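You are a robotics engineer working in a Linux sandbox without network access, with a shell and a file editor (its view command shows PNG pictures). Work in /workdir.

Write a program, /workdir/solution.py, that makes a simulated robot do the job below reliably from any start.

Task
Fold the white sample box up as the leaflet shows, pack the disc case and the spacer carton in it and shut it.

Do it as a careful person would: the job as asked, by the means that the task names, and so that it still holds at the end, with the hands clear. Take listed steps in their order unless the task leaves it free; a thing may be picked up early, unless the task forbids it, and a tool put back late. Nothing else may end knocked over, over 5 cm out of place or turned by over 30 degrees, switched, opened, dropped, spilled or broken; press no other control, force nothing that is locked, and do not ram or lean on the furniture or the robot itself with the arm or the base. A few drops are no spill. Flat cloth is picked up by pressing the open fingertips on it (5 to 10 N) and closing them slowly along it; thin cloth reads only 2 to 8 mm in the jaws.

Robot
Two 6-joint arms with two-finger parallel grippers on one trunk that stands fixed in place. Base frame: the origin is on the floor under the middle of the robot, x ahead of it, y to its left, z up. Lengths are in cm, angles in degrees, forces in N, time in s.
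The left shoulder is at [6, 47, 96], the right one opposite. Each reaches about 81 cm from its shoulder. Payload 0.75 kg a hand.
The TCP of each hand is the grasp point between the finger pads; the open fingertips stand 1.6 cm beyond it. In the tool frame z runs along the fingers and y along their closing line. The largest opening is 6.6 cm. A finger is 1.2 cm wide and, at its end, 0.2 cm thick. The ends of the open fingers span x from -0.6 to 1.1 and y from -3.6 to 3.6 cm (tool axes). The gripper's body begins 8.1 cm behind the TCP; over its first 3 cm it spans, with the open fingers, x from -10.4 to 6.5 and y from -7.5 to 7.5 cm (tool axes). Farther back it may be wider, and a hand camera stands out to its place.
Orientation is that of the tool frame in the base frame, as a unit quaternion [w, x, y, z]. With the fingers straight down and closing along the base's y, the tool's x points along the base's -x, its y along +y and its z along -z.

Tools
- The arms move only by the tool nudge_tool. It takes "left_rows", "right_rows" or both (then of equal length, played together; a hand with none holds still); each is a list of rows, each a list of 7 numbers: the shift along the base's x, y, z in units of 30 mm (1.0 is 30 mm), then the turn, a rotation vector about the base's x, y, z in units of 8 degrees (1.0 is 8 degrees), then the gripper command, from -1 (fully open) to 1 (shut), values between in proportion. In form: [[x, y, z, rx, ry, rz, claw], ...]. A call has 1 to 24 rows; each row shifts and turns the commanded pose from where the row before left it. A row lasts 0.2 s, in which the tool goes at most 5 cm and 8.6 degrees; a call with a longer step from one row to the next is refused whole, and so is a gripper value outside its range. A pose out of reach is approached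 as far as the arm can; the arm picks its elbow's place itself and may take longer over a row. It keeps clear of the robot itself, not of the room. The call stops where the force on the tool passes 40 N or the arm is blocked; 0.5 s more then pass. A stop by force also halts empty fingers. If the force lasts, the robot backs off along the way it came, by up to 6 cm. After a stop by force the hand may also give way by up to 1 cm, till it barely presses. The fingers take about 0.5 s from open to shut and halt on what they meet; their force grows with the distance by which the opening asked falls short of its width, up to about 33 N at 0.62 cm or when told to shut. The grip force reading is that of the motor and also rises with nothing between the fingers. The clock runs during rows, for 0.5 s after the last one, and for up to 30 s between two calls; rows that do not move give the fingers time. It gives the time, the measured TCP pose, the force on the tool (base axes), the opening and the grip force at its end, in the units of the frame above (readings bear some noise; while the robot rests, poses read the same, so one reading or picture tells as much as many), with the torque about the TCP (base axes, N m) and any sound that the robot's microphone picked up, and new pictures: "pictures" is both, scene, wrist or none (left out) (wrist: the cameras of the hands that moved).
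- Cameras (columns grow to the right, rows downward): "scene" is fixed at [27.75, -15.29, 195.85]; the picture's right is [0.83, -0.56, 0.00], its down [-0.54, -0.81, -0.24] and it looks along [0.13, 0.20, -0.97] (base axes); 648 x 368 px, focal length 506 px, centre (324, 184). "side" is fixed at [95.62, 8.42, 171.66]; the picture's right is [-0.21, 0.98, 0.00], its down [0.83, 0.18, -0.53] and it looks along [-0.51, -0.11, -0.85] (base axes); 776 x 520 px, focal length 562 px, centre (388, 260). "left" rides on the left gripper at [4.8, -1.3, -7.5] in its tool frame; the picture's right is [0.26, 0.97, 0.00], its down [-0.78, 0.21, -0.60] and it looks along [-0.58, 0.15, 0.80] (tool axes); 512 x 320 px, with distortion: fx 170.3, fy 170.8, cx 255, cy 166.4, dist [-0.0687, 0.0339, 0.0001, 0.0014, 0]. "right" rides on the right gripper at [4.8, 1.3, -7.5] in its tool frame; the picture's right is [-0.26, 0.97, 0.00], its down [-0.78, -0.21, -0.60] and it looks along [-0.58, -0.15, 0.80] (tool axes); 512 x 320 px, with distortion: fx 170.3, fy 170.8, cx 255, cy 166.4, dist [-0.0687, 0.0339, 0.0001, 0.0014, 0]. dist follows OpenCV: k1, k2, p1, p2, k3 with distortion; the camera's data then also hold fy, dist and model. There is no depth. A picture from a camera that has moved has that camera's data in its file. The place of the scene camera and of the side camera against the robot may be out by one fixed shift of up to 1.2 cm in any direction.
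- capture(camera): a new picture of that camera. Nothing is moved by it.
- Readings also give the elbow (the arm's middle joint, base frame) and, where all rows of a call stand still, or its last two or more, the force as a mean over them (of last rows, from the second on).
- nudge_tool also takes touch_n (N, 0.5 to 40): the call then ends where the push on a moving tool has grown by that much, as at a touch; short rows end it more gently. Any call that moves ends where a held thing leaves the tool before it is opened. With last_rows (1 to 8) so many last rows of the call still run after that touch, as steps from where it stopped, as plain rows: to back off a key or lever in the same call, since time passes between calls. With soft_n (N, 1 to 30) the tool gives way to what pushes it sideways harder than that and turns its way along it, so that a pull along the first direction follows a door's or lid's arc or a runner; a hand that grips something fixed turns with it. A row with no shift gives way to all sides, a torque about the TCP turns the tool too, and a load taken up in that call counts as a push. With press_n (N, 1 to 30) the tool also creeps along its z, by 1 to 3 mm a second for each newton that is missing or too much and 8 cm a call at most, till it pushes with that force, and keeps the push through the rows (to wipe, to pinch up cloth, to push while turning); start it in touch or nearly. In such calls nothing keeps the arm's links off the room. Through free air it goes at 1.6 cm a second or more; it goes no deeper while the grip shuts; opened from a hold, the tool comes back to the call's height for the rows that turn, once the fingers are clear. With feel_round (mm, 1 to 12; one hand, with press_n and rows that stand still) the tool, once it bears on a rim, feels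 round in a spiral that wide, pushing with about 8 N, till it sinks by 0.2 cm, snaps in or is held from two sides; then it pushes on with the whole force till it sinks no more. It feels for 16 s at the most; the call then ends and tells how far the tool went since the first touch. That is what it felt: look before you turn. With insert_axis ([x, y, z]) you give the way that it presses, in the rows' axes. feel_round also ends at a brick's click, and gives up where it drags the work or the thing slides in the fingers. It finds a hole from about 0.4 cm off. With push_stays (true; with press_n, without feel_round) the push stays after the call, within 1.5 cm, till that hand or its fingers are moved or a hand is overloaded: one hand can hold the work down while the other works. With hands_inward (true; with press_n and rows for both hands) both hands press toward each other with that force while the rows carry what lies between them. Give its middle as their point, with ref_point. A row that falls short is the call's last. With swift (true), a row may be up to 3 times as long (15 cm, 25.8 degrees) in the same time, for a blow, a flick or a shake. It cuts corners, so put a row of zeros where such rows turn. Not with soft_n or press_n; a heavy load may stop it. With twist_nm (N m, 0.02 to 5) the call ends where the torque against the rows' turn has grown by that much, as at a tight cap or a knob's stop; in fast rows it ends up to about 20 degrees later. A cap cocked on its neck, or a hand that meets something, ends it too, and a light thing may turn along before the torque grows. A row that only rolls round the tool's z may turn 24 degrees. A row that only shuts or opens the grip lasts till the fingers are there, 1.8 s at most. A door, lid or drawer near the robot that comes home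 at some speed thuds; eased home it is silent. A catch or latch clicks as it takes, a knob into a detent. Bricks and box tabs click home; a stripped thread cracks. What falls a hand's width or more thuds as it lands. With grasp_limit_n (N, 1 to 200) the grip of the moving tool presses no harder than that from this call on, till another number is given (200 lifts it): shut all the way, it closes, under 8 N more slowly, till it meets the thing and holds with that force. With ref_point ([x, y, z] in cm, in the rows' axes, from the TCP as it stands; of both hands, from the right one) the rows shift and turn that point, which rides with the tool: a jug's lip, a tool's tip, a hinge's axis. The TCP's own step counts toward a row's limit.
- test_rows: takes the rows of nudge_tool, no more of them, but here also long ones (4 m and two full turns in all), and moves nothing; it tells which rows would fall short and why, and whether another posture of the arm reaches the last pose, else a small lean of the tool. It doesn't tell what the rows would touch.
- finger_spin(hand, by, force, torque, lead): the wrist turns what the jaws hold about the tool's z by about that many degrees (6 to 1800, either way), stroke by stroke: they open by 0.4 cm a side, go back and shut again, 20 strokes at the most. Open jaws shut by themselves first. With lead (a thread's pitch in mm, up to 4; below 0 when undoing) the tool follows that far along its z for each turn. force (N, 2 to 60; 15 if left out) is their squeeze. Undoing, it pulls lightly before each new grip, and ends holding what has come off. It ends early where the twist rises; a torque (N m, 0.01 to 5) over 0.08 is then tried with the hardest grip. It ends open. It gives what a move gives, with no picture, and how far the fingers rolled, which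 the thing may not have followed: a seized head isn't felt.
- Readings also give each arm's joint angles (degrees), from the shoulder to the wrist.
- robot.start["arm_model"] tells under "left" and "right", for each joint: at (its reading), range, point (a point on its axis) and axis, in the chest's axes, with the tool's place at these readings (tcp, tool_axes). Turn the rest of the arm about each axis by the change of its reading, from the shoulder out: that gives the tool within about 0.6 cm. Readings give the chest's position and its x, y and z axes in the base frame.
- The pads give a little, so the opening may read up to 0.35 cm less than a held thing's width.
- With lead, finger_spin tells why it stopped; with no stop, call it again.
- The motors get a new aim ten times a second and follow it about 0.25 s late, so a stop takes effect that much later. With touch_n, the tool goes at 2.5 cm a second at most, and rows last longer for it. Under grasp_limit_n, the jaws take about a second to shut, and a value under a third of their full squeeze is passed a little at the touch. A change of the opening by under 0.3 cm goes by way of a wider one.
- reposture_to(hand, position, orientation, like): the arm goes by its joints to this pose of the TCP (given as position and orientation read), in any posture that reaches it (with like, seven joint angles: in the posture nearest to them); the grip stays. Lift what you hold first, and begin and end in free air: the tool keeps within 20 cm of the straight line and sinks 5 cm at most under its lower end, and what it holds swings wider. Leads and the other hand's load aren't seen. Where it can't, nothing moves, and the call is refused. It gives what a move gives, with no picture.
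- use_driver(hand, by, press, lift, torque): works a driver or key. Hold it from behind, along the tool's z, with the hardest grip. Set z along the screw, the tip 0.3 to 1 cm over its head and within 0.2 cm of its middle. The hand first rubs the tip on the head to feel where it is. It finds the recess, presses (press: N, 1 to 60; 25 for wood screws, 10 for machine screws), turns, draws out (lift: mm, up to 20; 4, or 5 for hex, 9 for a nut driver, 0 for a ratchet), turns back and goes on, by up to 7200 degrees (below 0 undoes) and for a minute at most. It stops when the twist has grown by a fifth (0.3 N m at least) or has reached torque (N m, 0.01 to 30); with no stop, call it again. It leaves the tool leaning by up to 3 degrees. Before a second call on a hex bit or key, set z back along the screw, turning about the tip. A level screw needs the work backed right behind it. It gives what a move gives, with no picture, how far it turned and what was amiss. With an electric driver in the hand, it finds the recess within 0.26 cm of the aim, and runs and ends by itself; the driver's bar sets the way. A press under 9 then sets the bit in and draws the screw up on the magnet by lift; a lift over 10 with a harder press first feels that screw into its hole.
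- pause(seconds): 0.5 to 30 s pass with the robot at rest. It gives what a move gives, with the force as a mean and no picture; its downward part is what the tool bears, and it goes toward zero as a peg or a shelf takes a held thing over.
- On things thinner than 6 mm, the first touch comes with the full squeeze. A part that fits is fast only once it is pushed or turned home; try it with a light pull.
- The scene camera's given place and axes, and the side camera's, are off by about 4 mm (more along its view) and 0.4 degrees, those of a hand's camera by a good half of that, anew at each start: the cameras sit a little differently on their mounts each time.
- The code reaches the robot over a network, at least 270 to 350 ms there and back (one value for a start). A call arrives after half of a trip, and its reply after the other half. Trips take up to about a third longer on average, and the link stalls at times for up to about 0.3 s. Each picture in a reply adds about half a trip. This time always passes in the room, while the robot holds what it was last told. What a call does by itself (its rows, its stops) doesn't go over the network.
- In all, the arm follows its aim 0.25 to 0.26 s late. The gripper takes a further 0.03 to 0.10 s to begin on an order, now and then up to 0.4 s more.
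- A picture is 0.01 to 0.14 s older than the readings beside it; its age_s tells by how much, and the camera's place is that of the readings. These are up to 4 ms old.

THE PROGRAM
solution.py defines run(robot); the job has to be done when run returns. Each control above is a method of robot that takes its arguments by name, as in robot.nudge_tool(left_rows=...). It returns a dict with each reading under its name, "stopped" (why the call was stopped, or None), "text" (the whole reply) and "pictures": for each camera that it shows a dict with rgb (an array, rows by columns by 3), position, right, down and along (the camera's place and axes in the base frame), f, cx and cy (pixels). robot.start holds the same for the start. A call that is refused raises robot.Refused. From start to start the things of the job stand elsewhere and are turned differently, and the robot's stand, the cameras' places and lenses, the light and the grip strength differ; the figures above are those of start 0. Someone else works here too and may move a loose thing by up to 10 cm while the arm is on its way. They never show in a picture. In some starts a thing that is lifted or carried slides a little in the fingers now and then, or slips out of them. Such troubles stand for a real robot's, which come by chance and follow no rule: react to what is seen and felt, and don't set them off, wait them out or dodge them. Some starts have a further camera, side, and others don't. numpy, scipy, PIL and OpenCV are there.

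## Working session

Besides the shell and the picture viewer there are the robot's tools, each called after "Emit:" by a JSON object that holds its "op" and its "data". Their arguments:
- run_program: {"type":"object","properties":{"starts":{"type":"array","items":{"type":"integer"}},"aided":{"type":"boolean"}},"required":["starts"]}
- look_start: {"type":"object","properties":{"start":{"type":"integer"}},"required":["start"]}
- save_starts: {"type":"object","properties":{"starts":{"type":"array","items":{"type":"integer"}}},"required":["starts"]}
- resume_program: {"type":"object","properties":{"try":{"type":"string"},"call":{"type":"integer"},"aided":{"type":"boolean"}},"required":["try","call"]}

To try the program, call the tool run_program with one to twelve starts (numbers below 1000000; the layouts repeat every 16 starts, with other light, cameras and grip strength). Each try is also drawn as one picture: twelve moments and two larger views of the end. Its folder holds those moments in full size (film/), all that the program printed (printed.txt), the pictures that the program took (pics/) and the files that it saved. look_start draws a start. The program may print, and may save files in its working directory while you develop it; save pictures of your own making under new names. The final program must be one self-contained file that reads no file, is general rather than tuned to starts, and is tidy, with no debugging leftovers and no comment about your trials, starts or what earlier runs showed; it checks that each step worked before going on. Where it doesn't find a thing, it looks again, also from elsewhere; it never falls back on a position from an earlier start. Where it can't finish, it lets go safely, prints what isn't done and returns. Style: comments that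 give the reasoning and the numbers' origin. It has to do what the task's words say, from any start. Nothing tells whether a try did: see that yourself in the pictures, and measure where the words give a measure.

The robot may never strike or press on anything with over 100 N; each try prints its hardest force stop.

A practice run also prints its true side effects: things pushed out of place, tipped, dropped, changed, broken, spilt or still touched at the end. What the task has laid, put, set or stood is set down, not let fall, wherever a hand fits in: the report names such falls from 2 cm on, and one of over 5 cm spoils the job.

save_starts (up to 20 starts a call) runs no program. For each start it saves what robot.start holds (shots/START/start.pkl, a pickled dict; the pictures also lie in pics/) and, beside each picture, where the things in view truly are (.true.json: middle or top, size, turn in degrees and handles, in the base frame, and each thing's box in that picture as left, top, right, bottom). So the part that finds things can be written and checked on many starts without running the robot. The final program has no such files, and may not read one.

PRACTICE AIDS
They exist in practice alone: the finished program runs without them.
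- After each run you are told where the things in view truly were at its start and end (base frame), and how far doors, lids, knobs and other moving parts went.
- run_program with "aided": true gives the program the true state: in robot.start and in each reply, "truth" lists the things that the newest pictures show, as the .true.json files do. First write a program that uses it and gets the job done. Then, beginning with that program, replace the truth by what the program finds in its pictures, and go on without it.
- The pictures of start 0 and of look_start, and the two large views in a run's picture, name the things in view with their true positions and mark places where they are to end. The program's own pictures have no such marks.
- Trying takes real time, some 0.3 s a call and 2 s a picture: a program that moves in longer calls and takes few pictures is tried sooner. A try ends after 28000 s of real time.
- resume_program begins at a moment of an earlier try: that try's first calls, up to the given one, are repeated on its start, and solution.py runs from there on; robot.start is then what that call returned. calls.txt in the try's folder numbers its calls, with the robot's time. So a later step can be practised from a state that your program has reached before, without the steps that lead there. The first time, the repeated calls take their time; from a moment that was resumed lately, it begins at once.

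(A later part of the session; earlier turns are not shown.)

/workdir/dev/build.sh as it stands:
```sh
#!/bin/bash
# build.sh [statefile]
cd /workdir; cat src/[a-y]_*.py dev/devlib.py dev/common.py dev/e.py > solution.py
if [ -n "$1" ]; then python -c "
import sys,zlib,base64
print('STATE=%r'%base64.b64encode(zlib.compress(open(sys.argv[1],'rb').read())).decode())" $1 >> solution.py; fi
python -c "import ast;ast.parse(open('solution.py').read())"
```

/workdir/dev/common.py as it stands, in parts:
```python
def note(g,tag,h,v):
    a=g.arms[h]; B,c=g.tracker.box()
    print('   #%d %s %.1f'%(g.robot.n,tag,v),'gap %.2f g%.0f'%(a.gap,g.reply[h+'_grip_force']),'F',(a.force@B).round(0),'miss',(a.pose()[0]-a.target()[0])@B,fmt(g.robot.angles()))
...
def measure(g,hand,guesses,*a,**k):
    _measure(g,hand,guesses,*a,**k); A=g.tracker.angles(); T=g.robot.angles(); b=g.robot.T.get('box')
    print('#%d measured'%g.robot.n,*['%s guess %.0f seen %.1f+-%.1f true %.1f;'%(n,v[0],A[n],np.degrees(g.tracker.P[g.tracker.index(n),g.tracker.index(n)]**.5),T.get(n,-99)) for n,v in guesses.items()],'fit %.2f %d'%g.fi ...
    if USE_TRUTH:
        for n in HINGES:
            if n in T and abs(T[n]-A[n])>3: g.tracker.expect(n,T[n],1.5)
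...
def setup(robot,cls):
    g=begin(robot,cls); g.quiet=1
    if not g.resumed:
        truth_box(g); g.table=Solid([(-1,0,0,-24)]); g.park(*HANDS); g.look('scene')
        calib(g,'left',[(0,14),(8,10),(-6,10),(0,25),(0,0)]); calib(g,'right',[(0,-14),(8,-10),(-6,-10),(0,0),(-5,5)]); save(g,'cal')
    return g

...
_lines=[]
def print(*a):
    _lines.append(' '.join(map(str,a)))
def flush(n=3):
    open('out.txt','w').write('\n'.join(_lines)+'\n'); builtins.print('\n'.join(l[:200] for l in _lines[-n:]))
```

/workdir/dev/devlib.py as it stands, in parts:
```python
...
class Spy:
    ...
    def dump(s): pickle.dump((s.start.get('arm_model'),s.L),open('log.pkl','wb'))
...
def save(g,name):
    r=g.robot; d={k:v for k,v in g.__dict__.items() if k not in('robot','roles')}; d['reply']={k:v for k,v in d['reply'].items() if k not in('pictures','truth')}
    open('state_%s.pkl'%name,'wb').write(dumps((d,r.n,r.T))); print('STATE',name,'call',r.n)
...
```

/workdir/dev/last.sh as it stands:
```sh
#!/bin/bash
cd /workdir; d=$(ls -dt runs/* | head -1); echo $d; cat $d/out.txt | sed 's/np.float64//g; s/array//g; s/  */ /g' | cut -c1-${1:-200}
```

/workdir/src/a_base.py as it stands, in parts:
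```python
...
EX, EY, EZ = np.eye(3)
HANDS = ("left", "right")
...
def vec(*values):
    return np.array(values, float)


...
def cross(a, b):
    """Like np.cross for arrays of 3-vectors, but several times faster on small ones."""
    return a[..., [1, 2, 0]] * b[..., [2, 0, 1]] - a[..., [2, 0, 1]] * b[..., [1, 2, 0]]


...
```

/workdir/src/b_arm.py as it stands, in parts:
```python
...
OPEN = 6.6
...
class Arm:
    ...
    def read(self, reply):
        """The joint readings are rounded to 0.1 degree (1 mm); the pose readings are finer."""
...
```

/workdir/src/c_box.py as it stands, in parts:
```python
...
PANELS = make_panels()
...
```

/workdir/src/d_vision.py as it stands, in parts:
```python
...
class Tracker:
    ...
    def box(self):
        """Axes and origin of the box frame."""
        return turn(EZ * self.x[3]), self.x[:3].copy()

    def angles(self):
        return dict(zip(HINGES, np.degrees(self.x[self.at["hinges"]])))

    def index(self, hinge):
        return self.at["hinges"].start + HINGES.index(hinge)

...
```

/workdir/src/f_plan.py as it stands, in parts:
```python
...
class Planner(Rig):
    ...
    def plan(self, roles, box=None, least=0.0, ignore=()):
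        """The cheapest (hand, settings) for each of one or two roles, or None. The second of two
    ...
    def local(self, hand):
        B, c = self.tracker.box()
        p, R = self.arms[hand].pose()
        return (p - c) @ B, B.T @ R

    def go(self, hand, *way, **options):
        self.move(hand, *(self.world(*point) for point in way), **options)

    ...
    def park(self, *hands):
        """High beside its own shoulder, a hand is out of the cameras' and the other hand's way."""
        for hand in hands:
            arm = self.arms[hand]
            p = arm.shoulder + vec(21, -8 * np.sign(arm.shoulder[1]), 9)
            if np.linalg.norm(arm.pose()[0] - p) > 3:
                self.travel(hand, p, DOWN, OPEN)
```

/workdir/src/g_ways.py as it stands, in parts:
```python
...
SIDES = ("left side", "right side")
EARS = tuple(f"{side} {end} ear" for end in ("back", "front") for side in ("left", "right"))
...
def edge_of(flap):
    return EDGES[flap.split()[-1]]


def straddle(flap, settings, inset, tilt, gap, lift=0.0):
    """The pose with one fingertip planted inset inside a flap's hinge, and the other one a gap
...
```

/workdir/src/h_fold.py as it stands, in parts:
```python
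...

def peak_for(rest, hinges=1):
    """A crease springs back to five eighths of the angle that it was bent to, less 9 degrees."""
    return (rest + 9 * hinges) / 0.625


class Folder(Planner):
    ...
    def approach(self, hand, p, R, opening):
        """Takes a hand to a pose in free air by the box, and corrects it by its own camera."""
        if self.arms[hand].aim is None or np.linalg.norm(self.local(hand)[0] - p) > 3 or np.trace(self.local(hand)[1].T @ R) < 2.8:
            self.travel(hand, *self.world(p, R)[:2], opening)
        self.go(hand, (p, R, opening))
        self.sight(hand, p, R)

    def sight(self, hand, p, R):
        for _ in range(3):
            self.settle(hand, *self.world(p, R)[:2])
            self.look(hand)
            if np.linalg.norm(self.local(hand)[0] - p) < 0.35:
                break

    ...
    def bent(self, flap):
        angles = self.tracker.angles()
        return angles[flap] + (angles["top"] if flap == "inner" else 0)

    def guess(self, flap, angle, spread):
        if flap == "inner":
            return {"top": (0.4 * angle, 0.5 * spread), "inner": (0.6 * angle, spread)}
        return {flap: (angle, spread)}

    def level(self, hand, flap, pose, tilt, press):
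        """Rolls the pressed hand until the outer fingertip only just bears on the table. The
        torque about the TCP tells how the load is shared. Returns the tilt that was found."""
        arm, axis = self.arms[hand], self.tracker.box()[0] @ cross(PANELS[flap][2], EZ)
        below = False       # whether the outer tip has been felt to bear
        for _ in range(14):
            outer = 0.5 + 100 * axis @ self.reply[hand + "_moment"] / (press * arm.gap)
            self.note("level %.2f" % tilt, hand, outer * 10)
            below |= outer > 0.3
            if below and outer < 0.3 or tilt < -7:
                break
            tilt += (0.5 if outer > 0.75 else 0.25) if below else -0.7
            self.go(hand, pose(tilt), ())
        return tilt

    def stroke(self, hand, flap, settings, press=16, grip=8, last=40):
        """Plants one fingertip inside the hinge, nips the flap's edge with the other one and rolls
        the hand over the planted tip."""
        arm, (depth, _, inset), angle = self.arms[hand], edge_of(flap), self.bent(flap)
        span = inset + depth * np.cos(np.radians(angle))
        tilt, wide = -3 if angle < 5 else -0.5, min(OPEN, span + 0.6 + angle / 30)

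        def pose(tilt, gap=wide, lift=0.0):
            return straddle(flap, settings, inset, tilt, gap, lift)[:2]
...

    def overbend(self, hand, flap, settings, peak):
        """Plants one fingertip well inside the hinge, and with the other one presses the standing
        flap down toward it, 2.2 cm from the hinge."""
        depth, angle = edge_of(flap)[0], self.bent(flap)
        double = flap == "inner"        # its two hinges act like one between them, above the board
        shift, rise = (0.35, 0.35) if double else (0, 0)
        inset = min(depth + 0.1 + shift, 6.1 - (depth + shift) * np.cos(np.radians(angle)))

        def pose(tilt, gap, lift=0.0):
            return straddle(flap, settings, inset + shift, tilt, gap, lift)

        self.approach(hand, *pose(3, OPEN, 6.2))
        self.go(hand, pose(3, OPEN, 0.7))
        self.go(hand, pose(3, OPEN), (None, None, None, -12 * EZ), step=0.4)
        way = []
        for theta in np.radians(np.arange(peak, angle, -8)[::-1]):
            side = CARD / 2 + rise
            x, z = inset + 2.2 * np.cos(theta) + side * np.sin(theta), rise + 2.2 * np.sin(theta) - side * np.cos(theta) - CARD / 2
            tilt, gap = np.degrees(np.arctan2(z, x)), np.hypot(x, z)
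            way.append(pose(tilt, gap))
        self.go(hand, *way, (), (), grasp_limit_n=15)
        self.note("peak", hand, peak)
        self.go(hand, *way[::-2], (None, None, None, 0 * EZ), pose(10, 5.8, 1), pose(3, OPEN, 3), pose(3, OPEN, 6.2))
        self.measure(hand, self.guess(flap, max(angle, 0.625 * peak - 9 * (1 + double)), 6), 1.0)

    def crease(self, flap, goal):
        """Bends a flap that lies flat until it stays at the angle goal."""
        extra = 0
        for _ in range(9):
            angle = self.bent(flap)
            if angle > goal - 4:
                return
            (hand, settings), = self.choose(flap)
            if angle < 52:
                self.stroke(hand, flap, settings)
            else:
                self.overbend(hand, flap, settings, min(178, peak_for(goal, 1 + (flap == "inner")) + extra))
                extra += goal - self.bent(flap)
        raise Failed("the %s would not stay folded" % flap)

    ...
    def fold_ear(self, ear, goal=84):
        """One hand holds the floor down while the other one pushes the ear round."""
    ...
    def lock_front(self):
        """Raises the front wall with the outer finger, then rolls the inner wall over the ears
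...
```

Emit:
{"op": "resume_program", "data": {"try": "runs/030_start5", "call": 36, "aided": true}}

```text
start 5: the program ran to its end; ended at 233 s after 61 calls; force stops 0; side effects: none; picture: runs/037_start5/film.png
truly, at the start (base frame, cm): white sample box middle [38.2, -2.6, 74.1], turned -1.0 degrees; disc case middle [33.4, -30.8, 75.1], turned -81.0 degrees; white sample box inside top [38.2, -2.4, 74.3], turned -1.0 degrees; spacer carton middle [51.9, -30.3, 75.1], turned -156.0 degrees; white sample box inner wall middle [38.0, -20.0, 74.1], turned to -0.0 degrees (shut 90.0, open 0.0); white sample box wall top middle [38.0, -17.2, 74.1], turned to -0.0 degrees (shut 90.0, open 0.0); white sample box left back ear middle [26.6, 9.2, 74.1], turned to 0.0 degrees (shut 90.0, open 0.0); white sample box left side middle [26.5, -2.4, 74.1], turned to 0.0 degrees (shut 90.0, open 0.0); white sample box front wall middle [38.1, -14.3, 74.1], turned to -0.0 degrees (shut 90.0, open 0.0); white sample box back wall middle [38.3, 9.2, 74.1], turned to -0.0 degrees (shut 90.0, open 0.0); white sample box right front ear middle [49.8, -14.4, 74.1], turned to -0.0 degrees (shut 90.0, open 0.0); white sample box left lid wing middle [27.7, 20.8, 74.1], turned to 0.0 degrees (shut 90.0, open 0.0); white sample box left front ear middle [26.4, -14.2, 74.1], turned to -0.0 degrees (shut 90.0, open 0.0); white sample box lid middle [38.4, 20.4, 74.1], turned to 0.0 degrees (shut 90.0, open 0.0); white sample box right back ear middle [50.0, 9.0, 74.1], turned to 0.0 degrees (shut 90.0, open 0.0); white sample box right side middle [49.9, -2.7, 74.1], turned to 0.0 degrees (shut 90.0, open 0.0)
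truly, at the end (base frame, cm): white sample box middle [37.5, -2.6, 74.2], turned -1.0 degrees; disc case middle [33.4, -30.8, 75.1], turned -81.0 degrees; white sample box inside top [37.5, -2.4, 74.3], turned -1.0 degrees; spacer carton middle [51.9, -30.3, 75.1], turned -156.0 degrees; white sample box lid flap middle [37.9, 31.1, 74.2], turned to 1.2 degrees (shut 90.0, open 0.0); white sample box lid middle [37.8, 20.3, 74.1], turned to 0.0 degrees (shut 90.0, open 0.0); white sample box right lid wing middle [48.5, 20.5, 74.2], turned to 0.4 degrees (shut 90.0, open 0.0); white sample box left lid wing middle [27.1, 20.8, 74.2], turned to 0.1 degrees (shut 90.0, open 0.0); white sample box back wall middle [37.7, 9.1, 74.2], turned to -0.0 degrees (shut 90.0, open 0.0); white sample box right back ear middle [49.4, 8.9, 74.2], turned to 0.0 degrees (shut 90.0, open 0.0); white sample box left back ear middle [26.0, 9.2, 74.2], turned to 0.0 degrees (shut 90.0, open 0.0); white sample box right side middle [49.2, -2.8, 74.2], turned to 0.1 degrees (shut 90.0, open 0.0); white sample box left side middle [25.8, -2.5, 74.2], turned to 0.0 degrees (shut 90.0, open 0.0); white sample box inner wall middle [37.3, -20.1, 74.2], turned to -0.0 degrees (shut 90.0, open 0.0); white sample box wall top middle [37.4, -17.2, 74.2], turned to -0.0 degrees (shut 90.0, open 0.0); white sample box left front ear middle [25.7, -14.2, 74.2], turned to 0.0 degrees (shut 90.0, open 0.0)
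truly, parts that move: white sample box inner wall turns from 90 (shut) to 0 (open) degrees: -0 at the start, -0 to -0 on the way, -0 at the end; white sample box wall top turns from 90 (shut) to 0 (open) degrees: -0 at the start, -0 to -0 on the way, -0 at the end; white sample box left back ear turns from 90 (shut) to 0 (open) degrees: 0 at the start, 0 to 0 on the way, 0 at the end; white sample box left side turns from 90 (shut) to 0 (open) degrees: 0 at the start, 0 to 0 on the way, 0 at the end; white sample box front wall turns from 90 (shut) to 0 (open) degrees: -0 at the start, -0 to 0.1 on the way, 0 at the end; white sample box back wall turns from 90 (shut) to 0 (open) degrees: -0 at the start, -0.1 to -0 on the way, -0 at the end; white sample box right front ear turns from 90 (shut) to 0 (open) degrees: -0 at the start, -0 to 0.1 on the way, 0.1 at the end; white sample box left lid wing turns from 90 (shut) to 0 (open) degrees: 0 at the start, 0 to 0.1 on the way, 0.1 at the end
#97 measured tuck guess 0 seen 1.6+-1.5 true 1.2; fit 1.13 87 box off [-0.17  0.77] 1.3
```

```bash
cd /workdir; dev/last.sh
```

```text
runs/037_start5
== right right side (-7, 0, -1) press 24 grip 15 X 0 tilt -2.75 nip 4.92 5.140000000000001
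 -2.8 real -0.6 flap 2.2 gap 4.90 g13.2 inner u 0.19 s -7.00 z 0.31 outer z 0.26 F [ 2. 0. 20.] M-0.34 [38.2, -2.6]
 5.2 real 4.8 flap 7.4 gap 4.90 g12.4 inner u 0.15 s -7.03 z 0.31 outer z 0.72 F [ 8. 5. 22.] M-0.56 [38.2, -2.6]
 9.2 real 8.4 flap 10.9 gap 4.90 g12.7 inner u 0.11 s -7.09 z 0.30 outer z 1.01 F [ 5. 3. 19.] M-0.44 [38.1, -2.6]
 13.2 real 12.0 flap 14.5 gap 4.88 g16.2 inner u 0.07 s -7.13 z 0.34 outer z 1.36 F [ 6. 3. 21.] M-0.64 [38.1, -2.6]
 18.2 real 16.2 flap 0.1 gap 3.52 g 0.0 inner u 0.13 s -7.17 z 0.30 outer z 1.28 F [-0. -1. 25.] M-0.31 [38.1, -2.6]
#58 measured right side guess 0 seen 0.3+-1.1 true 0.1; fit 1.04 250 box off [-0.04 0.6 ] 1.1
== left right wing ((20.5), 0, 1) press 24 grip 15 X 0 tilt -2.75 nip 4.3 4.3500000000000005
 -2.8 real -0.6 flap 3.4 gap 4.28 g12.8 inner u -0.09 s 20.55 z 0.14 outer z 0.10 F [ 2. -1. 21.] M-0.43 [37.8, -2.5]
 5.2 real 4.5 flap 8.5 gap 4.26 g16.3 inner u -0.07 s 20.58 z 0.16 outer z 0.49 F [ 5. -3. 21.] M-0.57 [37.8, -2.5]
 9.2 real 8.4 flap 12.3 gap 4.07 g16.4 inner u 0.06 s 20.60 z 0.19 outer z 0.78 F [ 4. -1. 19.] M-0.31 [37.7, -2.5]
 13.2 real 12.4 flap 15.4 gap 4.03 g14.5 inner u 0.05 s 20.65 z 0.23 outer z 1.09 F [ 6. -2. 19.] M-0.42 [37.7, -2.5]
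 18.2 real 16.7 flap 0.4 gap 2.78 g 0.0 inner u 0.12 s 20.71 z 0.19 outer z 0.99 F [-1. 2. 22.] M-0.20 [37.7, -2.5]
#76 measured right wing guess 0 seen 0.8+-2.2 true 0.4; fit 1.03 204 box off [-0.18 0.78] 1.2
== left tuck ((0.0), 0, 1) press 24 grip 15 X 0 tilt -2.95 nip 4.21 4.34
 -3.0 real -0.8 flap 2.5 gap 4.14 g14.9 inner u 0.06 s -0.07 z 0.26 outer z 0.20 F [ 2. -1. 22.] M-0.39 [37.5, -2.6]
 5.0 real 4.6 flap 7.9 gap 4.12 g14.1 inner u 0.06 s -0.11 z 0.30 outer z 0.63 F [ 1. -1. 19.] M-0.51 [37.5, -2.6]
 9.1 real 8.6 flap 11.6 gap 4.12 g14.0 inner u 0.05 s -0.13 z 0.31 outer z 0.92 F [ 2. 0. 20.] M-0.39 [37.5, -2.6]
 13.1 real 12.2 flap 15.3 gap 4.09 g13.4 inner u 0.05 s -0.15 z 0.29 outer z 1.15 F [ 1. 2. 24.] M-0.47 [37.5, -2.6]
 18.1 real 16.8 flap 1.2 gap 2.83 g 0.1 inner u 0.15 s -0.20 z 0.31 outer z 1.13 F [ 4. -2. 16.] M-0.10 [37.5, -2.5]
#97 measured tuck guess 0 seen 1.6+-1.5 true 1.2; fit 1.13 87 box off [-0.17 0.77] 1.3
```

```bash
cd /workdir; cat > dev/e.py <<'E'
def probe(g,hand,flap,settings,press,grip,tilts,dip,inset=None):
    arm=g.arms[hand]; depth,_,i0=edge_of(flap); inset=inset or i0; spy=g.robot; a0=spy.angles()[flap]; span=inset+depth*np.cos(np.radians(a0)); wide=min(OPEN,span+.6)
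    pose=lambda tilt,gap=wide,lift=0.: straddle(flap,settings,inset,tilt,gap,lift)[:2]
    g.approach(hand,*pose(-3,wide,1.5),wide); g.sight(hand,*pose(-3,wide,.8))
    g.go(hand,pose(-3),(None,None,None,-press*EZ),(),step=.4)
    n=len(_lines); tilt=g.level(hand,flap,pose,-3,press); del _lines[n:]
    g.go(hand,(None,None,span-1.5),pose(tilt,(span+wide)/2),pose(tilt,span),(),(),(),grasp_limit_n=4); gap=min(span,arm.gap+.1); g0=arm.gap
    print('==',hand,flap,settings,'press',press,'grip',grip,'dip',dip,'tilt',tilt,'nip',g0,span,'from',a0)
    def st(t):
        p,R=g.local(hand); out=PANELS[flap][2]; y=R[:,1]*settings[2]; I=p-y*arm.gap/2; B=g.tracker.box()[0]
        print('  %5.1f real %5.1f flap %4.1f gap %.2f g%4.1f u %.2f sh %.2f'%(t,np.degrees(np.arcsin(y[2])),spy.angles()[flap],arm.gap,g.reply[hand+'_grip_force'],(I-PANELS[flap][1])@out,.5+100*B@cross(out,EZ)@g.reply[hand+'_moment']/press/arm.gap))
    if dip:
        g.go(hand,(*pose(tilt,gap),g0-.1),(),(),pose(tilt-dip/2,gap),pose(tilt-dip,gap)); st(tilt-dip)
        g.go(hand,(None,None,span-1.5),(),grasp_limit_n=5); st(tilt-dip)
    g.go(hand,pose(tilt,gap),pose(tilt+1.5,gap),pose(tilt+2.5,gap)); g.go(hand,(),(),(),grasp_limit_n=grip)
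    st(tilt)
    for t in tilt+np.array(tilts):
        g.go(hand,pose(t,gap*(1-.05*(t/33)**2)),step=1); st(t)
        if g.reply[hand+'_grip_force']<1.5: break
    gap=arm.gap
    g.go(hand,(*pose(t,gap),None,0*EZ),(*pose(t,gap,.3),gap+.5),(*pose(t,gap+1,1),min(OPEN,gap+1.5)),(*pose(t,OPEN,2.5),OPEN),pose(0,OPEN,3))
    g.measure(hand,g.guess(flap,0,4),.4); del _lines[-1]; print('  rest',spy.angles()[flap])
    return spy.angles()[flap]
def run(robot):
    g=setup(robot,Folder)
    try:
        T=(12,18,26,34)
        for hand,flap,s in (('right','right side',(-7,0,-1)),('left','right wing',(20.5,0,1)),('left','tuck',(0,0,1))):
            g.park(HANDS[hand=='left'])
            for i in range(3):
                if probe(g,hand,flap,s,22,11,T,1.2)>8: break
    except Failed as e: print('FAILED',e)
    finally: g.robot.dump(); flush(1)
E
dev/build.sh runs/030_start5/state_cal.pkl
```

```text
(no output)
```

Emit:
{"op": "resume_program", "data": {"try": "runs/030_start5", "call": 36, "aided": true}}

```text
start 5: the program ran to its end; ended at 380 s after 123 calls; force stops 0; side effects: none; picture: runs/038_start5/film.png
truly, at the start (base frame, cm): white sample box middle [38.2, -2.6, 74.1], turned -1.0 degrees; disc case middle [33.4, -30.8, 75.1], turned -81.0 degrees; white sample box inside top [38.2, -2.4, 74.3], turned -1.0 degrees; spacer carton middle [51.9, -30.3, 75.1], turned -156.0 degrees; white sample box inner wall middle [38.0, -20.0, 74.1], turned to -0.0 degrees (shut 90.0, open 0.0); white sample box wall top middle [38.0, -17.2, 74.1], turned to -0.0 degrees (shut 90.0, open 0.0); white sample box left back ear middle [26.6, 9.2, 74.1], turned to 0.0 degrees (shut 90.0, open 0.0); white sample box left side middle [26.5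, -2.4, 74.1], turned to 0.0 degrees (shut 90.0, open 0.0); white sample box front wall middle [38.1, -14.3, 74.1], turned to -0.0 degrees (shut 90.0, open 0.0); white sample box back wall middle [38.3, 9.2, 74.1], turned to -0.0 degrees (shut 90.0, open 0.0); white sample box right front ear middle [49.8, -14.4, 74.1], turned to -0.0 degrees (shut 90.0, open 0.0); white sample box left lid wing middle [27.7, 20.8, 74.1], turned to 0.0 degrees (shut 90.0, open 0.0); white sample box left front ear middle [26.4, -14.2, 74.1], turned to -0.0 degrees (shut 90.0, open 0.0); white sample box lid middle [38.4, 20.4, 74.1], turned to 0.0 degrees (shut 90.0, open 0.0); white sample box right back ear middle [50.0, 9.0, 74.1], turned to 0.0 degrees (shut 90.0, open 0.0); white sample box right side middle [49.9, -2.7, 74.1], turned to 0.0 degrees (shut 90.0, open 0.0)
truly, at the end (base frame, cm): white sample box middle [37.2, -2.6, 74.1], turned -3.0 degrees; disc case middle [33.4, -30.8, 75.1], turned -81.0 degrees; white sample box inside top [37.2, -2.4, 74.3], turned -3.0 degrees; spacer carton middle [51.9, -30.3, 75.1], turned -156.0 degrees; white sample box lid flap middle [39.0, 31.0, 74.6], turned to 13.5 degrees (shut 90.0, open 0.0); white sample box lid middle [38.4, 20.3, 74.1], turned to 0.0 degrees (shut 90.0, open 0.0); white sample box right lid wing middle [49.0, 20.1, 74.6], turned to 14.4 degrees (shut 90.0, open 0.0); white sample box left lid wing middle [27.7, 21.2, 74.2], turned to 0.1 degrees (shut 90.0, open 0.0); white sample box back wall middle [37.8, 9.1, 74.1], turned to -0.0 degrees (shut 90.0, open 0.0); white sample box right back ear middle [49.4, 8.4, 74.6], turned to -0.0 degrees (shut 90.0, open 0.0); white sample box left back ear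 middle [26.1, 9.7, 74.2], turned to 0.1 degrees (shut 90.0, open 0.0); white sample box right side middle [48.8, -3.2, 74.6], turned to 9.5 degrees (shut 90.0, open 0.0); white sample box left side middle [25.5, -1.9, 74.2], turned to 0.2 degrees (shut 90.0, open 0.0); white sample box inner wall middle [36.2, -20.0, 74.2], turned to -0.0 degrees (shut 90.0, open 0.0); white sample box wall top middle [36.4, -17.2, 74.2], turned to -0.0 degrees (shut 90.0, open 0.0); white sample box left front ear middle [24.8, -13.7, 74.2], turned to 0.1 degrees (shut 90.0, open 0.0)
truly, parts that move: white sample box inner wall turns from 90 (shut) to 0 (open) degrees: -0 at the start, -0 to -0 on the way, -0 at the end; white sample box wall top turns from 90 (shut) to 0 (open) degrees: -0 at the start, -0 to -0 on the way, -0 at the end; white sample box left back ear turns from 90 (shut) to 0 (open) degrees: 0 at the start, 0 to 0.1 on the way, 0.1 at the end; white sample box left side turns from 90 (shut) to 0 (open) degrees: 0 at the start, 0 to 0.2 on the way, 0.2 at the end; white sample box front wall turns from 90 (shut) to 0 (open) degrees: -0 at the start, -0 to 0.2 on the way, 0.2 at the end; white sample box back wall turns from 90 (shut) to 0 (open) degrees: -0 at the start, -0.1 to -0 on the way, -0 at the end; white sample box right front ear turns from 90 (shut) to 0 (open) degrees: -0 at the start, -0 to -0 on the way, 0 at the end; white sample box left lid wing turns from 90 (shut) to 0 (open) degrees: 0 at the start, 0 to 0.1 on the way, 0.1 at the end
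  rest 13.5
```

```bash
cd /workdir; dev/last.sh
```

```text
runs/038_start5
== right right side (-7, 0, -1) press 22 grip 11 dip 1.2 tilt -2.5 nip 5.98 6.16 from 0.0
 -3.7 real -3.2 flap 0.0 gap 5.87 g 0.0 u -0.70 sh 0.99
 -3.7 real -2.9 flap 0.1 gap 5.54 g 4.6 u -0.45 sh 0.41
 -2.5 real 0.1 flap 3.5 gap 5.52 g 9.8 u -0.52 sh 0.12
 9.5 real 8.8 flap 12.6 gap 5.45 g 9.1 u -0.63 sh -0.06
 15.5 real 14.2 flap 0.5 gap 4.83 g 0.1 u -0.63 sh 0.22
 rest 0.5
== right right side (-7, 0, -1) press 22 grip 11 dip 1.2 tilt -2.5 nip 6.03 6.159805426857916 from 0.5
 -3.7 real -3.4 flap 0.5 gap 5.82 g 0.1 u -0.73 sh 0.94
 -3.7 real -3.1 flap 0.6 gap 5.41 g 5.2 u -0.33 sh 0.55
 -2.5 real -0.2 flap 3.6 gap 5.36 g 9.0 u -0.41 sh 0.23
 9.5 real 8.4 flap 12.6 gap 5.31 g 9.0 u -0.50 sh 0.08
 15.5 real 13.7 flap 1.0 gap 4.60 g 0.1 u -0.57 sh 0.13
 rest 1.0
== right right side (-7, 0, -1) press 22 grip 11 dip 1.2 tilt -2.25 nip 6.14 6.15922172224916 from 1.0
 -3.5 real -3.2 flap 1.0 gap 5.98 g 0.0 u -0.86 sh 1.03
 -3.5 real -2.9 flap 1.1 gap 5.54 g 4.8 u -0.46 sh 0.48
 -2.2 real -0.2 flap 3.9 gap 5.52 g 8.9 u -0.52 sh -0.06
 9.8 real 8.4 flap 13.6 gap 5.47 g 9.5 u -0.58 sh -0.10
 15.8 real 14.1 flap 18.9 gap 5.41 g 9.3 u -0.69 sh -0.01
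 23.8 real 21.6 flap 26.8 gap 5.34 g 9.8 u -0.78 sh 0.00
 31.8 real 29.3 flap 9.5 gap 4.88 g 0.1 u -0.68 sh 0.28
 rest 9.5
== left right wing (20.5, 0, 1) press 22 grip 11 dip 1.2 tilt -2.5 nip 5.45 5.5200000000000005 from 0.0
 -3.7 real -3.7 flap 0.0 gap 5.38 g 0.5 u -1.14 sh 0.88
 -3.7 real -3.6 flap 0.0 gap 4.83 g 3.4 u -0.70 sh 0.69
 -2.5 real -0.2 flap 3.8 gap 4.78 g 9.4 u -0.73 sh 0.19
 9.5 real 8.6 flap 13.7 gap 4.76 g10.2 u -0.85 sh 0.20
 15.5 real 14.3 flap 1.6 gap 3.96 g 0.1 u -0.82 sh 0.02
 rest 1.6
== left right wing (20.5, 0, 1) press 22 grip 11 dip 1.2 tilt -2.25 nip 5.45 5.518315696974331 from 1.6
 -3.5 real -3.8 flap 1.5 gap 5.34 g 0.1 u -1.13 sh 1.02
 -3.5 real -3.4 flap 1.5 gap 4.92 g 6.1 u -0.74 sh 0.75
 -2.2 real 0.0 flap 5.5 gap 4.90 g 9.7 u -0.86 sh 0.19
 9.8 real 9.2 flap 16.0 gap 4.85 g 9.2 u -0.95 sh -0.11
 15.8 real 14.9 flap 22.7 gap 4.81 g 9.5 u -0.96 sh -0.13
 23.8 real 22.9 flap 31.3 gap 4.60 g 9.6 u -0.88 sh 0.25
 31.8 real 30.8 flap 37.2 gap 4.21 g 5.9 u -0.79 sh 0.34
 rest 14.4
== left tuck (0, 0, 1) press 22 grip 11 dip 1.2 tilt -2.5 nip 5.29 5.5099737420050765 from 0.2
 -3.7 real -3.3 flap 0.0 gap 5.20 g 0.0 u -0.92 sh 1.06
 -3.7 real -3.2 flap 0.1 gap 5.01 g 4.2 u -0.75 sh 0.68
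 -2.5 real 0.2 flap 3.8 gap 4.99 g 9.5 u -0.75 sh 0.02
 9.5 real 9.2 flap 14.7 gap 4.92 g 8.5 u -0.74 sh -0.03
 15.5 real 15.1 flap 21.7 gap 4.88 g 9.3 u -0.75 sh -0.05
 23.5 real 22.6 flap 30.3 gap 4.81 g 8.5 u -0.77 sh 0.26
 31.5 real 30.0 flap 13.5 gap 3.82 g 0.0 u -0.68 sh 0.47
 rest 13.5
```

```bash
cd /workdir; python - <<'E'
s=open('src/h_fold.py').read()
a=s.index("    def stroke("); b=s.index("    def overbend(")
new='''    def stroke(self, hand, flap, settings, grip):
        """Plants one fingertip inside the hinge, nips the flap's edge with the other one and rolls
        the hand over the planted tip. Only friction carries the edge. It is scarcest at 14 to 17
        degrees, where the crease begins to yield, so the hand goes slowly there; what little set a
        slipped stroke leaves lets the next one get the fingertip under the edge."""
        arm, (depth, _, inset), angle = self.arms[hand], edge_of(flap), self.bent(flap)
        span = inset + depth * np.cos(np.radians(angle))
        tilt, wide = -3 if angle < 6 else -0.5, min(OPEN, span + 0.6 + angle / 30)

        def pose(tilt, gap=wide, lift=0.0):
            return straddle(flap, settings, inset, tilt, gap, lift)[:2]

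        self.approach(hand, *pose(tilt, wide, 1.5 + depth * np.sin(np.radians(angle))), wide)
        self.sight(hand, *pose(tilt, wide, 0.8))
        self.go(hand, pose(tilt), (None, None, None, -PRESS * EZ), (), step=0.4)
        if angle < 6:
            tilt = self.level(hand, flap, pose, tilt)
        self.go(hand, (None, None, span - 1.5), pose(tilt, (span + wide) / 2), pose(tilt, span), (), (), (),
                grasp_limit_n=5 if angle < 6 else grip)
        gap, peak = min(span, arm.gap + 0.1), 0
        self.note("shut", hand, span)
        if angle > 6 or arm.gap > span - 0.8:
            # From about 30 degrees on the edge slides up the finger as the jaws shut.
            while angle > 22 and gap > 1.3 and arm.gap < arm.opening + 0.5:
                gap = max(1.2, min(gap, arm.gap) - 1.2)
                self.go(hand, (*pose(0, gap + 0.6), gap + 0.6), (*pose(0, gap), gap), (), ())
                self.note("gap", hand, gap)
            gap = min(span, arm.gap + 0.1)
            self.go(hand, pose(tilt + 1, gap), pose(tilt + 2.5, gap))
            slow = np.r_[2.5, 2.5, 4, 6, 8, np.arange(10, 18, 0.7)] if angle < 6 else vec(5, 8, 12, 17)
            for tilts in (tilt + slow, (19, 22, 25, 28), (31, 34, 37, 40)):
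                self.go(hand, *(pose(t, gap * (1 - 0.05 * (t / 33) ** 2)) for t in tilts), grasp_limit_n=grip)
                self.note("tilt", hand, tilts[-1])
                tilt = tilts[-1]
                if gap > 2 and self.reply[hand + "_grip_force"] < 3:
                    break
                peak = 120 if gap < 2 else angle + 1.2 * tilt
        gap = arm.gap
        if gap < 2:
            self.go(hand, pose(0, gap), step=1)
            tilt = 0
        self.go(hand, (*pose(tilt, gap), None, 0 * EZ), (*pose(tilt, gap, 0.3), gap + 0.5), (*pose(tilt, gap + 1, 1), min(OPEN, gap + 1.5)),
                (*pose(tilt, OPEN, 2.5), OPEN), pose(0, OPEN, 5.5))
        rest = max(angle, 0.625 * peak - 9 * (1 + 0.5 * (flap == "inner")))
        self.measure(hand, self.guess(flap, rest, 8), 1.0 if peak > 90 else 0.4)

'''
s=s[:a]+new+s[b:]
s=s.replace("def level(self, hand, flap, pose, tilt, press):","def level(self, hand, flap, pose, tilt):").replace("(press * arm.gap)","(PRESS * arm.gap)")
s=s.replace('''            self.note("level %.2f" % tilt, hand, outer * 10)\n''','')
s=s.replace("def peak_for(","PRESS = 24.0     # a planted fingertip holds about half of this sideways\n\n\ndef peak_for(")
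s=s.replace("        for _ in range(9):\n            angle = self.bent(flap)","        for attempt in range(20):\n            angle = self.bent(flap)").replace("self.stroke(hand, flap, settings)","self.stroke(hand, flap, settings, (12, 11, 13, 10)[attempt % 4])")
open('src/h_fold.py','w').write(s)
E
cat > dev/e.py <<'E'
def run(robot):
    g=setup(robot,Folder)
    try:
        while g.todo:
            first=[s for s in g.todo[:2] if s in SIDES and g.plan(g.roles[s])]
            step=first[0] if first else g.todo[0]
            print('=====',step)
            if step in SIDES: g.crease(step,87)
            elif step in EARS: g.fold_ear(step)
            elif step=='inner': g.crease(step,88)
            elif step=='front': g.lock_front()
            else: g.crease(step,95)
            g.todo.remove(step); save(g,step.replace(' ','_'))
    except Failed as e: print('FAILED',e)
    finally: g.robot.dump(); flush(1)
E
dev/build.sh runs/030_start5/state_cal.pkl
```

```text
(no output)
```

Emit:
{"op": "resume_program", "data": {"try": "runs/030_start5", "call": 36, "aided": true}}

```text
start 5: the program ran to its end; ended at 584 s after 226 calls; force stops 0; side effects: none; picture: runs/039_start5/film.png
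truly, at the start (base frame, cm): white sample box middle [38.2, -2.6, 74.1], turned -1.0 degrees; disc case middle [33.4, -30.8, 75.1], turned -81.0 degrees; white sample box inside top [38.2, -2.4, 74.3], turned -1.0 degrees; spacer carton middle [51.9, -30.3, 75.1], turned -156.0 degrees; white sample box inner wall middle [38.0, -20.0, 74.1], turned to -0.0 degrees (shut 90.0, open 0.0); white sample box wall top middle [38.0, -17.2, 74.1], turned to -0.0 degrees (shut 90.0, open 0.0); white sample box left back ear middle [26.6, 9.2, 74.1], turned to 0.0 degrees (shut 90.0, open 0.0); white sample box left side middle [26.5, -2.4, 74.1], turned to 0.0 degrees (shut 90.0, open 0.0); white sample box front wall middle [38.1, -14.3, 74.1], turned to -0.0 degrees (shut 90.0, open 0.0); white sample box back wall middle [38.3, 9.2, 74.1], turned to -0.0 degrees (shut 90.0, open 0.0); white sample box right front ear middle [49.8, -14.4, 74.1], turned to -0.0 degrees (shut 90.0, open 0.0); white sample box left lid wing middle [27.7, 20.8, 74.1], turned to 0.0 degrees (shut 90.0, open 0.0); white sample box left front ear middle [26.4, -14.2, 74.1], turned to -0.0 degrees (shut 90.0, open 0.0); white sample box lid middle [38.4, 20.4, 74.1], turned to 0.0 degrees (shut 90.0, open 0.0); white sample box right back ear middle [50.0, 9.0, 74.1], turned to 0.0 degrees (shut 90.0, open 0.0); white sample box right side middle [49.9, -2.7, 74.1], turned to 0.0 degrees (shut 90.0, open 0.0)
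truly, at the end (base frame, cm): white sample box middle [33.5, -7.6, 74.1], turned -13.0 degrees; disc case middle [34.2, -35.6, 75.1], turned -93.0 degrees; white sample box inside top [33.5, -7.5, 74.3], turned -13.0 degrees; spacer carton middle [52.1, -30.5, 75.1], turned -156.0 degrees; white sample box right side middle [42.8, -9.7, 76.7], turned to 80.3 degrees (shut 90.0, open 0.0); white sample box right front ear middle [40.3, -21.2, 76.7], turned to -1.2 degrees (shut 90.0, open 0.0); white sample box front wall middle [30.9, -19.1, 74.2], turned to 0.1 degrees (shut 90.0, open 0.0); white sample box right back ear middle [45.4, 1.7, 76.7], turned to -1.3 degrees (shut 90.0, open 0.0); white sample box wall top middle [30.3, -21.9, 74.2], turned to 0.0 degrees (shut 90.0, open 0.0); white sample box inner wall middle [29.7, -24.7, 74.2], turned to 0.0 degrees (shut 90.0, open 0.0); white sample box back wall middle [36.0, 3.8, 74.2], turned to 0.0 degrees (shut 90.0, open 0.0); white sample box left side middle [22.0, -5.1, 74.2], turned to 0.3 degrees (shut 90.0, open 0.0); white sample box left front ear middle [19.5, -16.6, 74.2], turned to 0.3 degrees (shut 90.0, open 0.0); white sample box left back ear middle [24.6, 6.3, 74.2], turned to 0.5 degrees (shut 90.0, open 0.0); leaflet middle [67.7, -2.9, 87.3], turned -91.0 degrees; white sample box right lid wing middle [48.9, 12.8, 74.2], turned to 0.4 degrees (shut 90.0, open 0.0)
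truly, parts that move: white sample box inner wall turns from 90 (shut) to 0 (open) degrees: -0 at the start, -0 to 0.1 on the way, 0 at the end; white sample box wall top turns from 90 (shut) to 0 (open) degrees: -0 at the start, -0 to 0.1 on the way, 0 at the end; white sample box left back ear turns from 90 (shut) to 0 (open) degrees: 0 at the start, 0 to 0.7 on the way, 0.5 at the end; white sample box left side turns from 90 (shut) to 0 (open) degrees: 0 at the start, 0 to 0.4 on the way, 0.3 at the end; white sample box front wall turns from 90 (shut) to 0 (open) degrees: -0 at the start, -0 to 0.6 on the way, 0.1 at the end; white sample box back wall turns from 90 (shut) to 0 (open) degrees: -0 at the start, -0.4 to 0.1 on the way, 0 at the end; white sample box right front ear turns from 90 (shut) to 0 (open) degrees: -0 at the start, -1.3 to -0 on the way, -1.2 at the end; white sample box left lid wing turns from 90 (shut) to 0 (open) degrees: 0 at the start, 0 to 0 on the way, 0 at the end
FAILED the right side would not stay folded
```

```bash
cd /workdir; dev/last.sh 150 | head -120
```

```text
runs/039_start5
===== right side
#36 chose ('right', ((-7.0), 0, -1))
 #48 shut 6.2 gap 5.93 g7 F [-2. -2. 22.] miss [ 0.1 -0.05 0.05] 
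 #50 tilt 14.9 gap 4.60 g0 F [-1. -2. 29.] miss [-0.43 -0.19 -0.22] RS=2
#52 measured right side guess 0 seen 2.4+-1.2 true 1.9; fit 1.01 286 box off [-0.04 0.63] 0.9
#52 chose ('right', ((-7.0), 0, -1))
 #62 shut 6.2 gap 6.05 g6 F [-1. -2. 22.] miss [ 0.06 -0.07 0.02] RS=2
 #64 tilt 15.4 gap 5.93 g9 F [ 5. 3. 26.] miss [ 0.04 -0.16 -0.03] RS=22
 #65 tilt 28.0 gap 5.77 g8 F [ 3. -0. 26.] miss [ 0.05 -0.27 -0.02] RS=36
 #66 tilt 40.0 gap 5.34 g8 F [ 9. 3. 21.] miss [ 0.23 -0.46 -0.02] RS=48
#68 measured right side guess 22 seen 20.9+-1.1 true 20.6; fit 1.02 243 box off [-0.09 0.56] 0.9
#68 chose ('right', ((-7.0), 0, -1))
 #74 shut 5.8 gap 5.52 g11 F [-1. -2. 23.] miss [-0.03 -0.04 0.05] RS=22
 #76 tilt 16.5 gap 4.76 g9 F [ 8. 3. 18.] miss [ 0.28 -0.14 -0.03] RS=41
 #77 tilt 28.0 gap 4.62 g5 F [ 6. 2. 25.] miss [ 0.22 -0.39 -0.13] RS=52
 #78 tilt 40.0 gap 4.49 g9 F [ 7. 3. 24.] miss [ 0.28 -0.52 -0.16] RS=65
#80 measured right side guess 34 seen 31.9+-1.1 true 32.0; fit 0.99 236 box off [-0.09 0.53] 1.3
#80 chose ('right', ((-7.0), 0, -1))
 #90 shut 5.4 gap 4.07 g5 F [-3. -4. 27.] miss [-0.62 -0.05 -0. ] RS=49
 #91 gap 2.9 gap 2.92 g3 F [ 1. -1. 22.] miss [ 0.05 -0.07 0.04] RS=65
 #92 gap 1.7 gap 1.82 g3 F [ 3. 1. 26.] miss [ 0.07 -0.09 0.03] RS=78
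 #93 gap 1.2 gap 1.75 g0 F [ 3. 1. 21.] miss [ 0.2 -0.12 0.04] RS=79
 #95 tilt 16.5 gap 1.29 g2 F [ 1. -1. 25.] miss [-0.3 -0.18 -0.04] RS=98
 #96 tilt 28.0 gap 1.20 g0 F [ 1. -2. 25.] miss [-0.31 -0.22 -0.07] RS=109
 #97 tilt 40.0 gap 1.08 g0 F [ 3. 1. 26.] miss [-0.29 -0.28 -0.12] RS=121
#101 measured right side guess 66 seen 63.8+-0.5 true 64.5; fit 0.98 220 box off [-0.1 0.61] 1.0
#101 chose ('right', ((-7.0), 0, -1))
 #109 peak 153.6 gap 2.21 g2 F [ 4. -0. 13.] miss [ 0.54 -0.45 0.05] RS=117
#112 measured right side guess 87 seen 87.9+-0.9 true 66.6; fit 0.87 194 box off [-0.16 0.63] 0.3
#112 chose ('right', ((-7.0), 0, -1))
 #117 peak 174.0 gap 2.07 g6 F [6. 2. 9.] miss [ 1.12 -0.45 0.05] RS=98
#120 measured right side guess 100 seen 97.0+-0.8 true 67.1; fit 0.93 181 box off [-0.1 0.6] 1.0
#120 chose ('right', ((-7.0), 0, -1))
 #126 peak 178.0 gap 2.00 g2 F [ 4. 2. 10.] miss [ 1.35 -0.64 0.04] RS=92
#129 measured right side guess 102 seen 97.5+-0.7 true 72.1; fit 0.93 182 box off [-0.11 0.62] 0.6
#129 chose ('right', ((-5.25), 0, -1))
 #135 peak 178.0 gap 2.48 g4 F [4. 1. 8.] miss [ 1.6 -0.48 0.02] RS=92
#138 measured right side guess 102 seen 98.8+-0.8 true 73.3; fit 0.95 175 box off [-0.11 0.6 ] 0.4
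#138 chose ('right', ((-3.5), 0, -1))
 #143 peak 178.0 gap 2.62 g5 F [6. 4. 9.] miss [ 1.85 -0.45 0.05] RFE=-1 RBE=-1 RS=94
#146 measured right side guess 102 seen 98.0+-2.4 true 75.0; fit 0.95 157 box off [-0.08 0.51] 0.8
#146 chose ('right', ((-1.75), 0, -1))
 #154 peak 178.0 gap 2.67 g3 F [ 6. 3. 10.] miss [ 1.67 -0.49 0.01] RFE=-1 RBE=-1 RS=92
#157 measured right side guess 102 seen 97.2+-2.2 true 76.2; fit 0.93 160 box off [-0.12 0.48] 0.6
#157 chose ('right', ((-3.5), 0, -1))
 #163 peak 178.0 gap 2.85 g5 F [6. 2. 9.] miss [ 1.72 -0.39 0.03] RFE=-1 RBE=-1 RS=93
#166 measured right side guess 102 seen 97.1+-2.5 true 77.4; fit 0.99 171 box off [-0.15 0.48] 0.8
#166 chose ('right', ((-1.75), 0, -1))
 #172 peak 178.0 gap 3.22 g11 F [ 6. 4. 11.] miss [ 1.67 -0.31 0.03] RFE=-1 RBE=-1 RS=95
#175 measured right side guess 102 seen 95.3+-3.7 true 78.4; fit 1.03 163 box off [-0.12 0.48] 0.4
#176 chose ('left', ((5.25), 0, 1))
 #183 peak 178.0 gap 3.04 g5 F [ 6. -2. 10.] miss [ 0.61 0.51 -0.07] RFE=-1 RBE=-1 RS=94
#186 measured right side guess 102 seen 96.4+-2.2 true 78.9; fit 0.94 61 box off [-0.13 0.47] 0.5
#186 chose ('left', ((7.0), 0, 1))
 #192 peak 178.0 gap 3.04 g4 F [ 4. -0. 7.] miss [ 0.63 0.46 -0.04] RFE=-1 RBE=-1 RS=93
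#195 measured right side guess 102 seen 93.8+-2.3 true 79.5; fit 0.86 72 box off [-0.09 0.42] 1.2
 #205 drawn 11.0 gap 0.18 g33 F [-3. -3. -1.] miss [-0.23 0.09 0.05] RFE=-1 RBE=-1 RS=78
#208 measured right side guess 79 seen 77.8+-0.6 true 78.5; fit 0.87 116 box off [0.01 0.62] 0.7
#208 chose ('right', ((-7.0), 0, -1))
 #216 peak 178.0 gap 2.88 g1 F [5. 1. 8.] miss [ 0.78 -0.74 0.05] RFE=-1 RBE=-1 RS=92
#219 measured right side guess 102 seen 99.2+-0.7 true 79.9; fit 0.92 188 box off [-0.04 0.57] 1.2
#219 chose ('right', ((-7.0), 0, -1))
 #225 peak 178.0 gap 3.15 g3 F [7. 2. 9.] miss [ 0.98 -0.61 0.05] RFE=-1 RBE=-1 RS=93
#228 measured right side guess 102 seen 100.8+-0.7 true 80.2; fit 0.96 198 box off [0. 0.56] 0.9
#228 chose ('right', ((-7.0), 0, -1))
 #233 peak 178.0 gap 3.22 g7 F [7. 2. 9.] miss [ 1.16 -0.55 0.06] RFE=-1 RBE=-1 RS=94
#236 measured right side guess 102 seen 100.2+-1.1 true 80.2; fit 0.94 183 box off [-0.01 0.56] 0.6
#236 chose ('right', ((-5.25), 0, -1))
 #242 peak 178.0 gap 3.17 g5 F [7. 1. 9.] miss [ 1.31 -0.52 0.06] RFE=-1 RBE=-1 RS=94
#245 measured right side guess 102 seen 101.9+-0.8 true 80.2; fit 0.95 177 box off [-0.04 0.58] 0.9
#245 chose ('right', ((-5.25), 0, -1))
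 #251 peak 178.0 gap 3.13 g5 F [7. 2. 9.] miss [ 1.53 -0.58 0.02] RFE=-1 RBE=-1 RS=93
#254 measured right side guess 102 seen 101.1+-0.8 true 80.3; fit 0.94 174 box off [0.01 0.52] 0.9
#254 chose ('right', ((-3.5), 0, -1))
 #259 peak 178.0 gap 3.15 g3 F [7. 4. 9.] miss [ 1.44 -0.48 0.05] RFE=-1 RBE=-1 RS=92
#262 measured right side guess 102 seen 99.5+-2.3 true 80.3; fit 0.96 160 box off [-0.05 0.47] 1.2
FAILED the right side would not stay folded
```

```bash
cd /workdir; ls runs/039_start5 | head -80 | tr '\n' ' '; ls runs/039_start5/film; cat dev/mont.py; sed -n 105,113p runs/039_start5/calls.txt | cut -c1-200
```

```text
calls.txt film film.png log.pkl out.txt pics printed.txt solution.py v043r.jpg v045r.jpg v052r.jpg v056r.jpg v058r.jpg v068r.jpg v070r.jpg v072r.jpg v080r.jpg v085r.jpg v088r.jpg v100s.jpg v101r.jpg v106r.jpg v111s.jpg v112r.jpg v114r.jpg v119s.jpg v120r.jpg v123r.jpg v128s.jpg v129r.jpg v132r.jpg v137s.jpg v138r.jpg v140r.jpg v145s.jpg v146r.jpg v151r.jpg v156s.jpg v157r.jpg v160r.jpg v165s.jpg v166r.jpg v169r.jpg v174s.jpg v175r.jpg v180l.jpg v185s.jpg v186l.jpg v189l.jpg v194s.jpg v195l.jpg v202r.jpg v207s.jpg v208r.jpg v213r.jpg v218s.jpg v219r.jpg v222r.jpg v227s.jpg v228r.jpg v230r.jpg v235s.jpg v236r.jpg v239r.jpg v244s.jpg v245r.jpg v248r.jpg v253s.jpg v254r.jpg v256r.jpg v261s.jpg v262r.jpg 00_108s.png
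01_139s.png
02_169s.png
03_213s.png
04_266s.png
05_287s.png
06_323s.png
07_359s.png
08_419s.png
09_499s.png
10_532s.png
11_584s.png
import sys,cv2,glob,numpy as np,os
# usage: mont.py cols scale gain files...
cols=int(sys.argv[1]); sc=float(sys.argv[2]); gam=float(sys.argv[3]); fs=sys.argv[4:]
ims=[]
for f in fs:
    im=cv2.imread(f); im=(255*(im/255.)**gam).astype(np.uint8)
    im=cv2.resize(im,None,fx=sc,fy=sc,interpolation=cv2.INTER_CUBIC if sc>1 else cv2.INTER_AREA)
    cv2.putText(im,os.path.basename(f)[:-4],(4,14),0,.5,(0,0,255),1); ims.append(im)
h=max(i.shape[0] for i in ims); w=max(i.shape[1] for i in ims)
ims=[cv2.copyMakeBorder(i,0,h-i.shape[0],0,w-i.shape[1],cv2.BORDER_CONSTANT) for i in ims]
while len(ims)%cols: ims.append(ims[0]*0)
cv2.imwrite('/workdir/dev/a.png',np.vstack([np.hstack(ims[j:j+cols]) for j in range(0,len(ims),cols)]))
105 257.6 s nudge_tool
106 257.9 s capture
107 260.1 s nudge_tool
108 261.9 s nudge_tool
109 266.4 s nudge_tool
110 270.2 s nudge_tool
111 270.5 s capture
112 271.1 s capture
113 272.8 s nudge_tool
```

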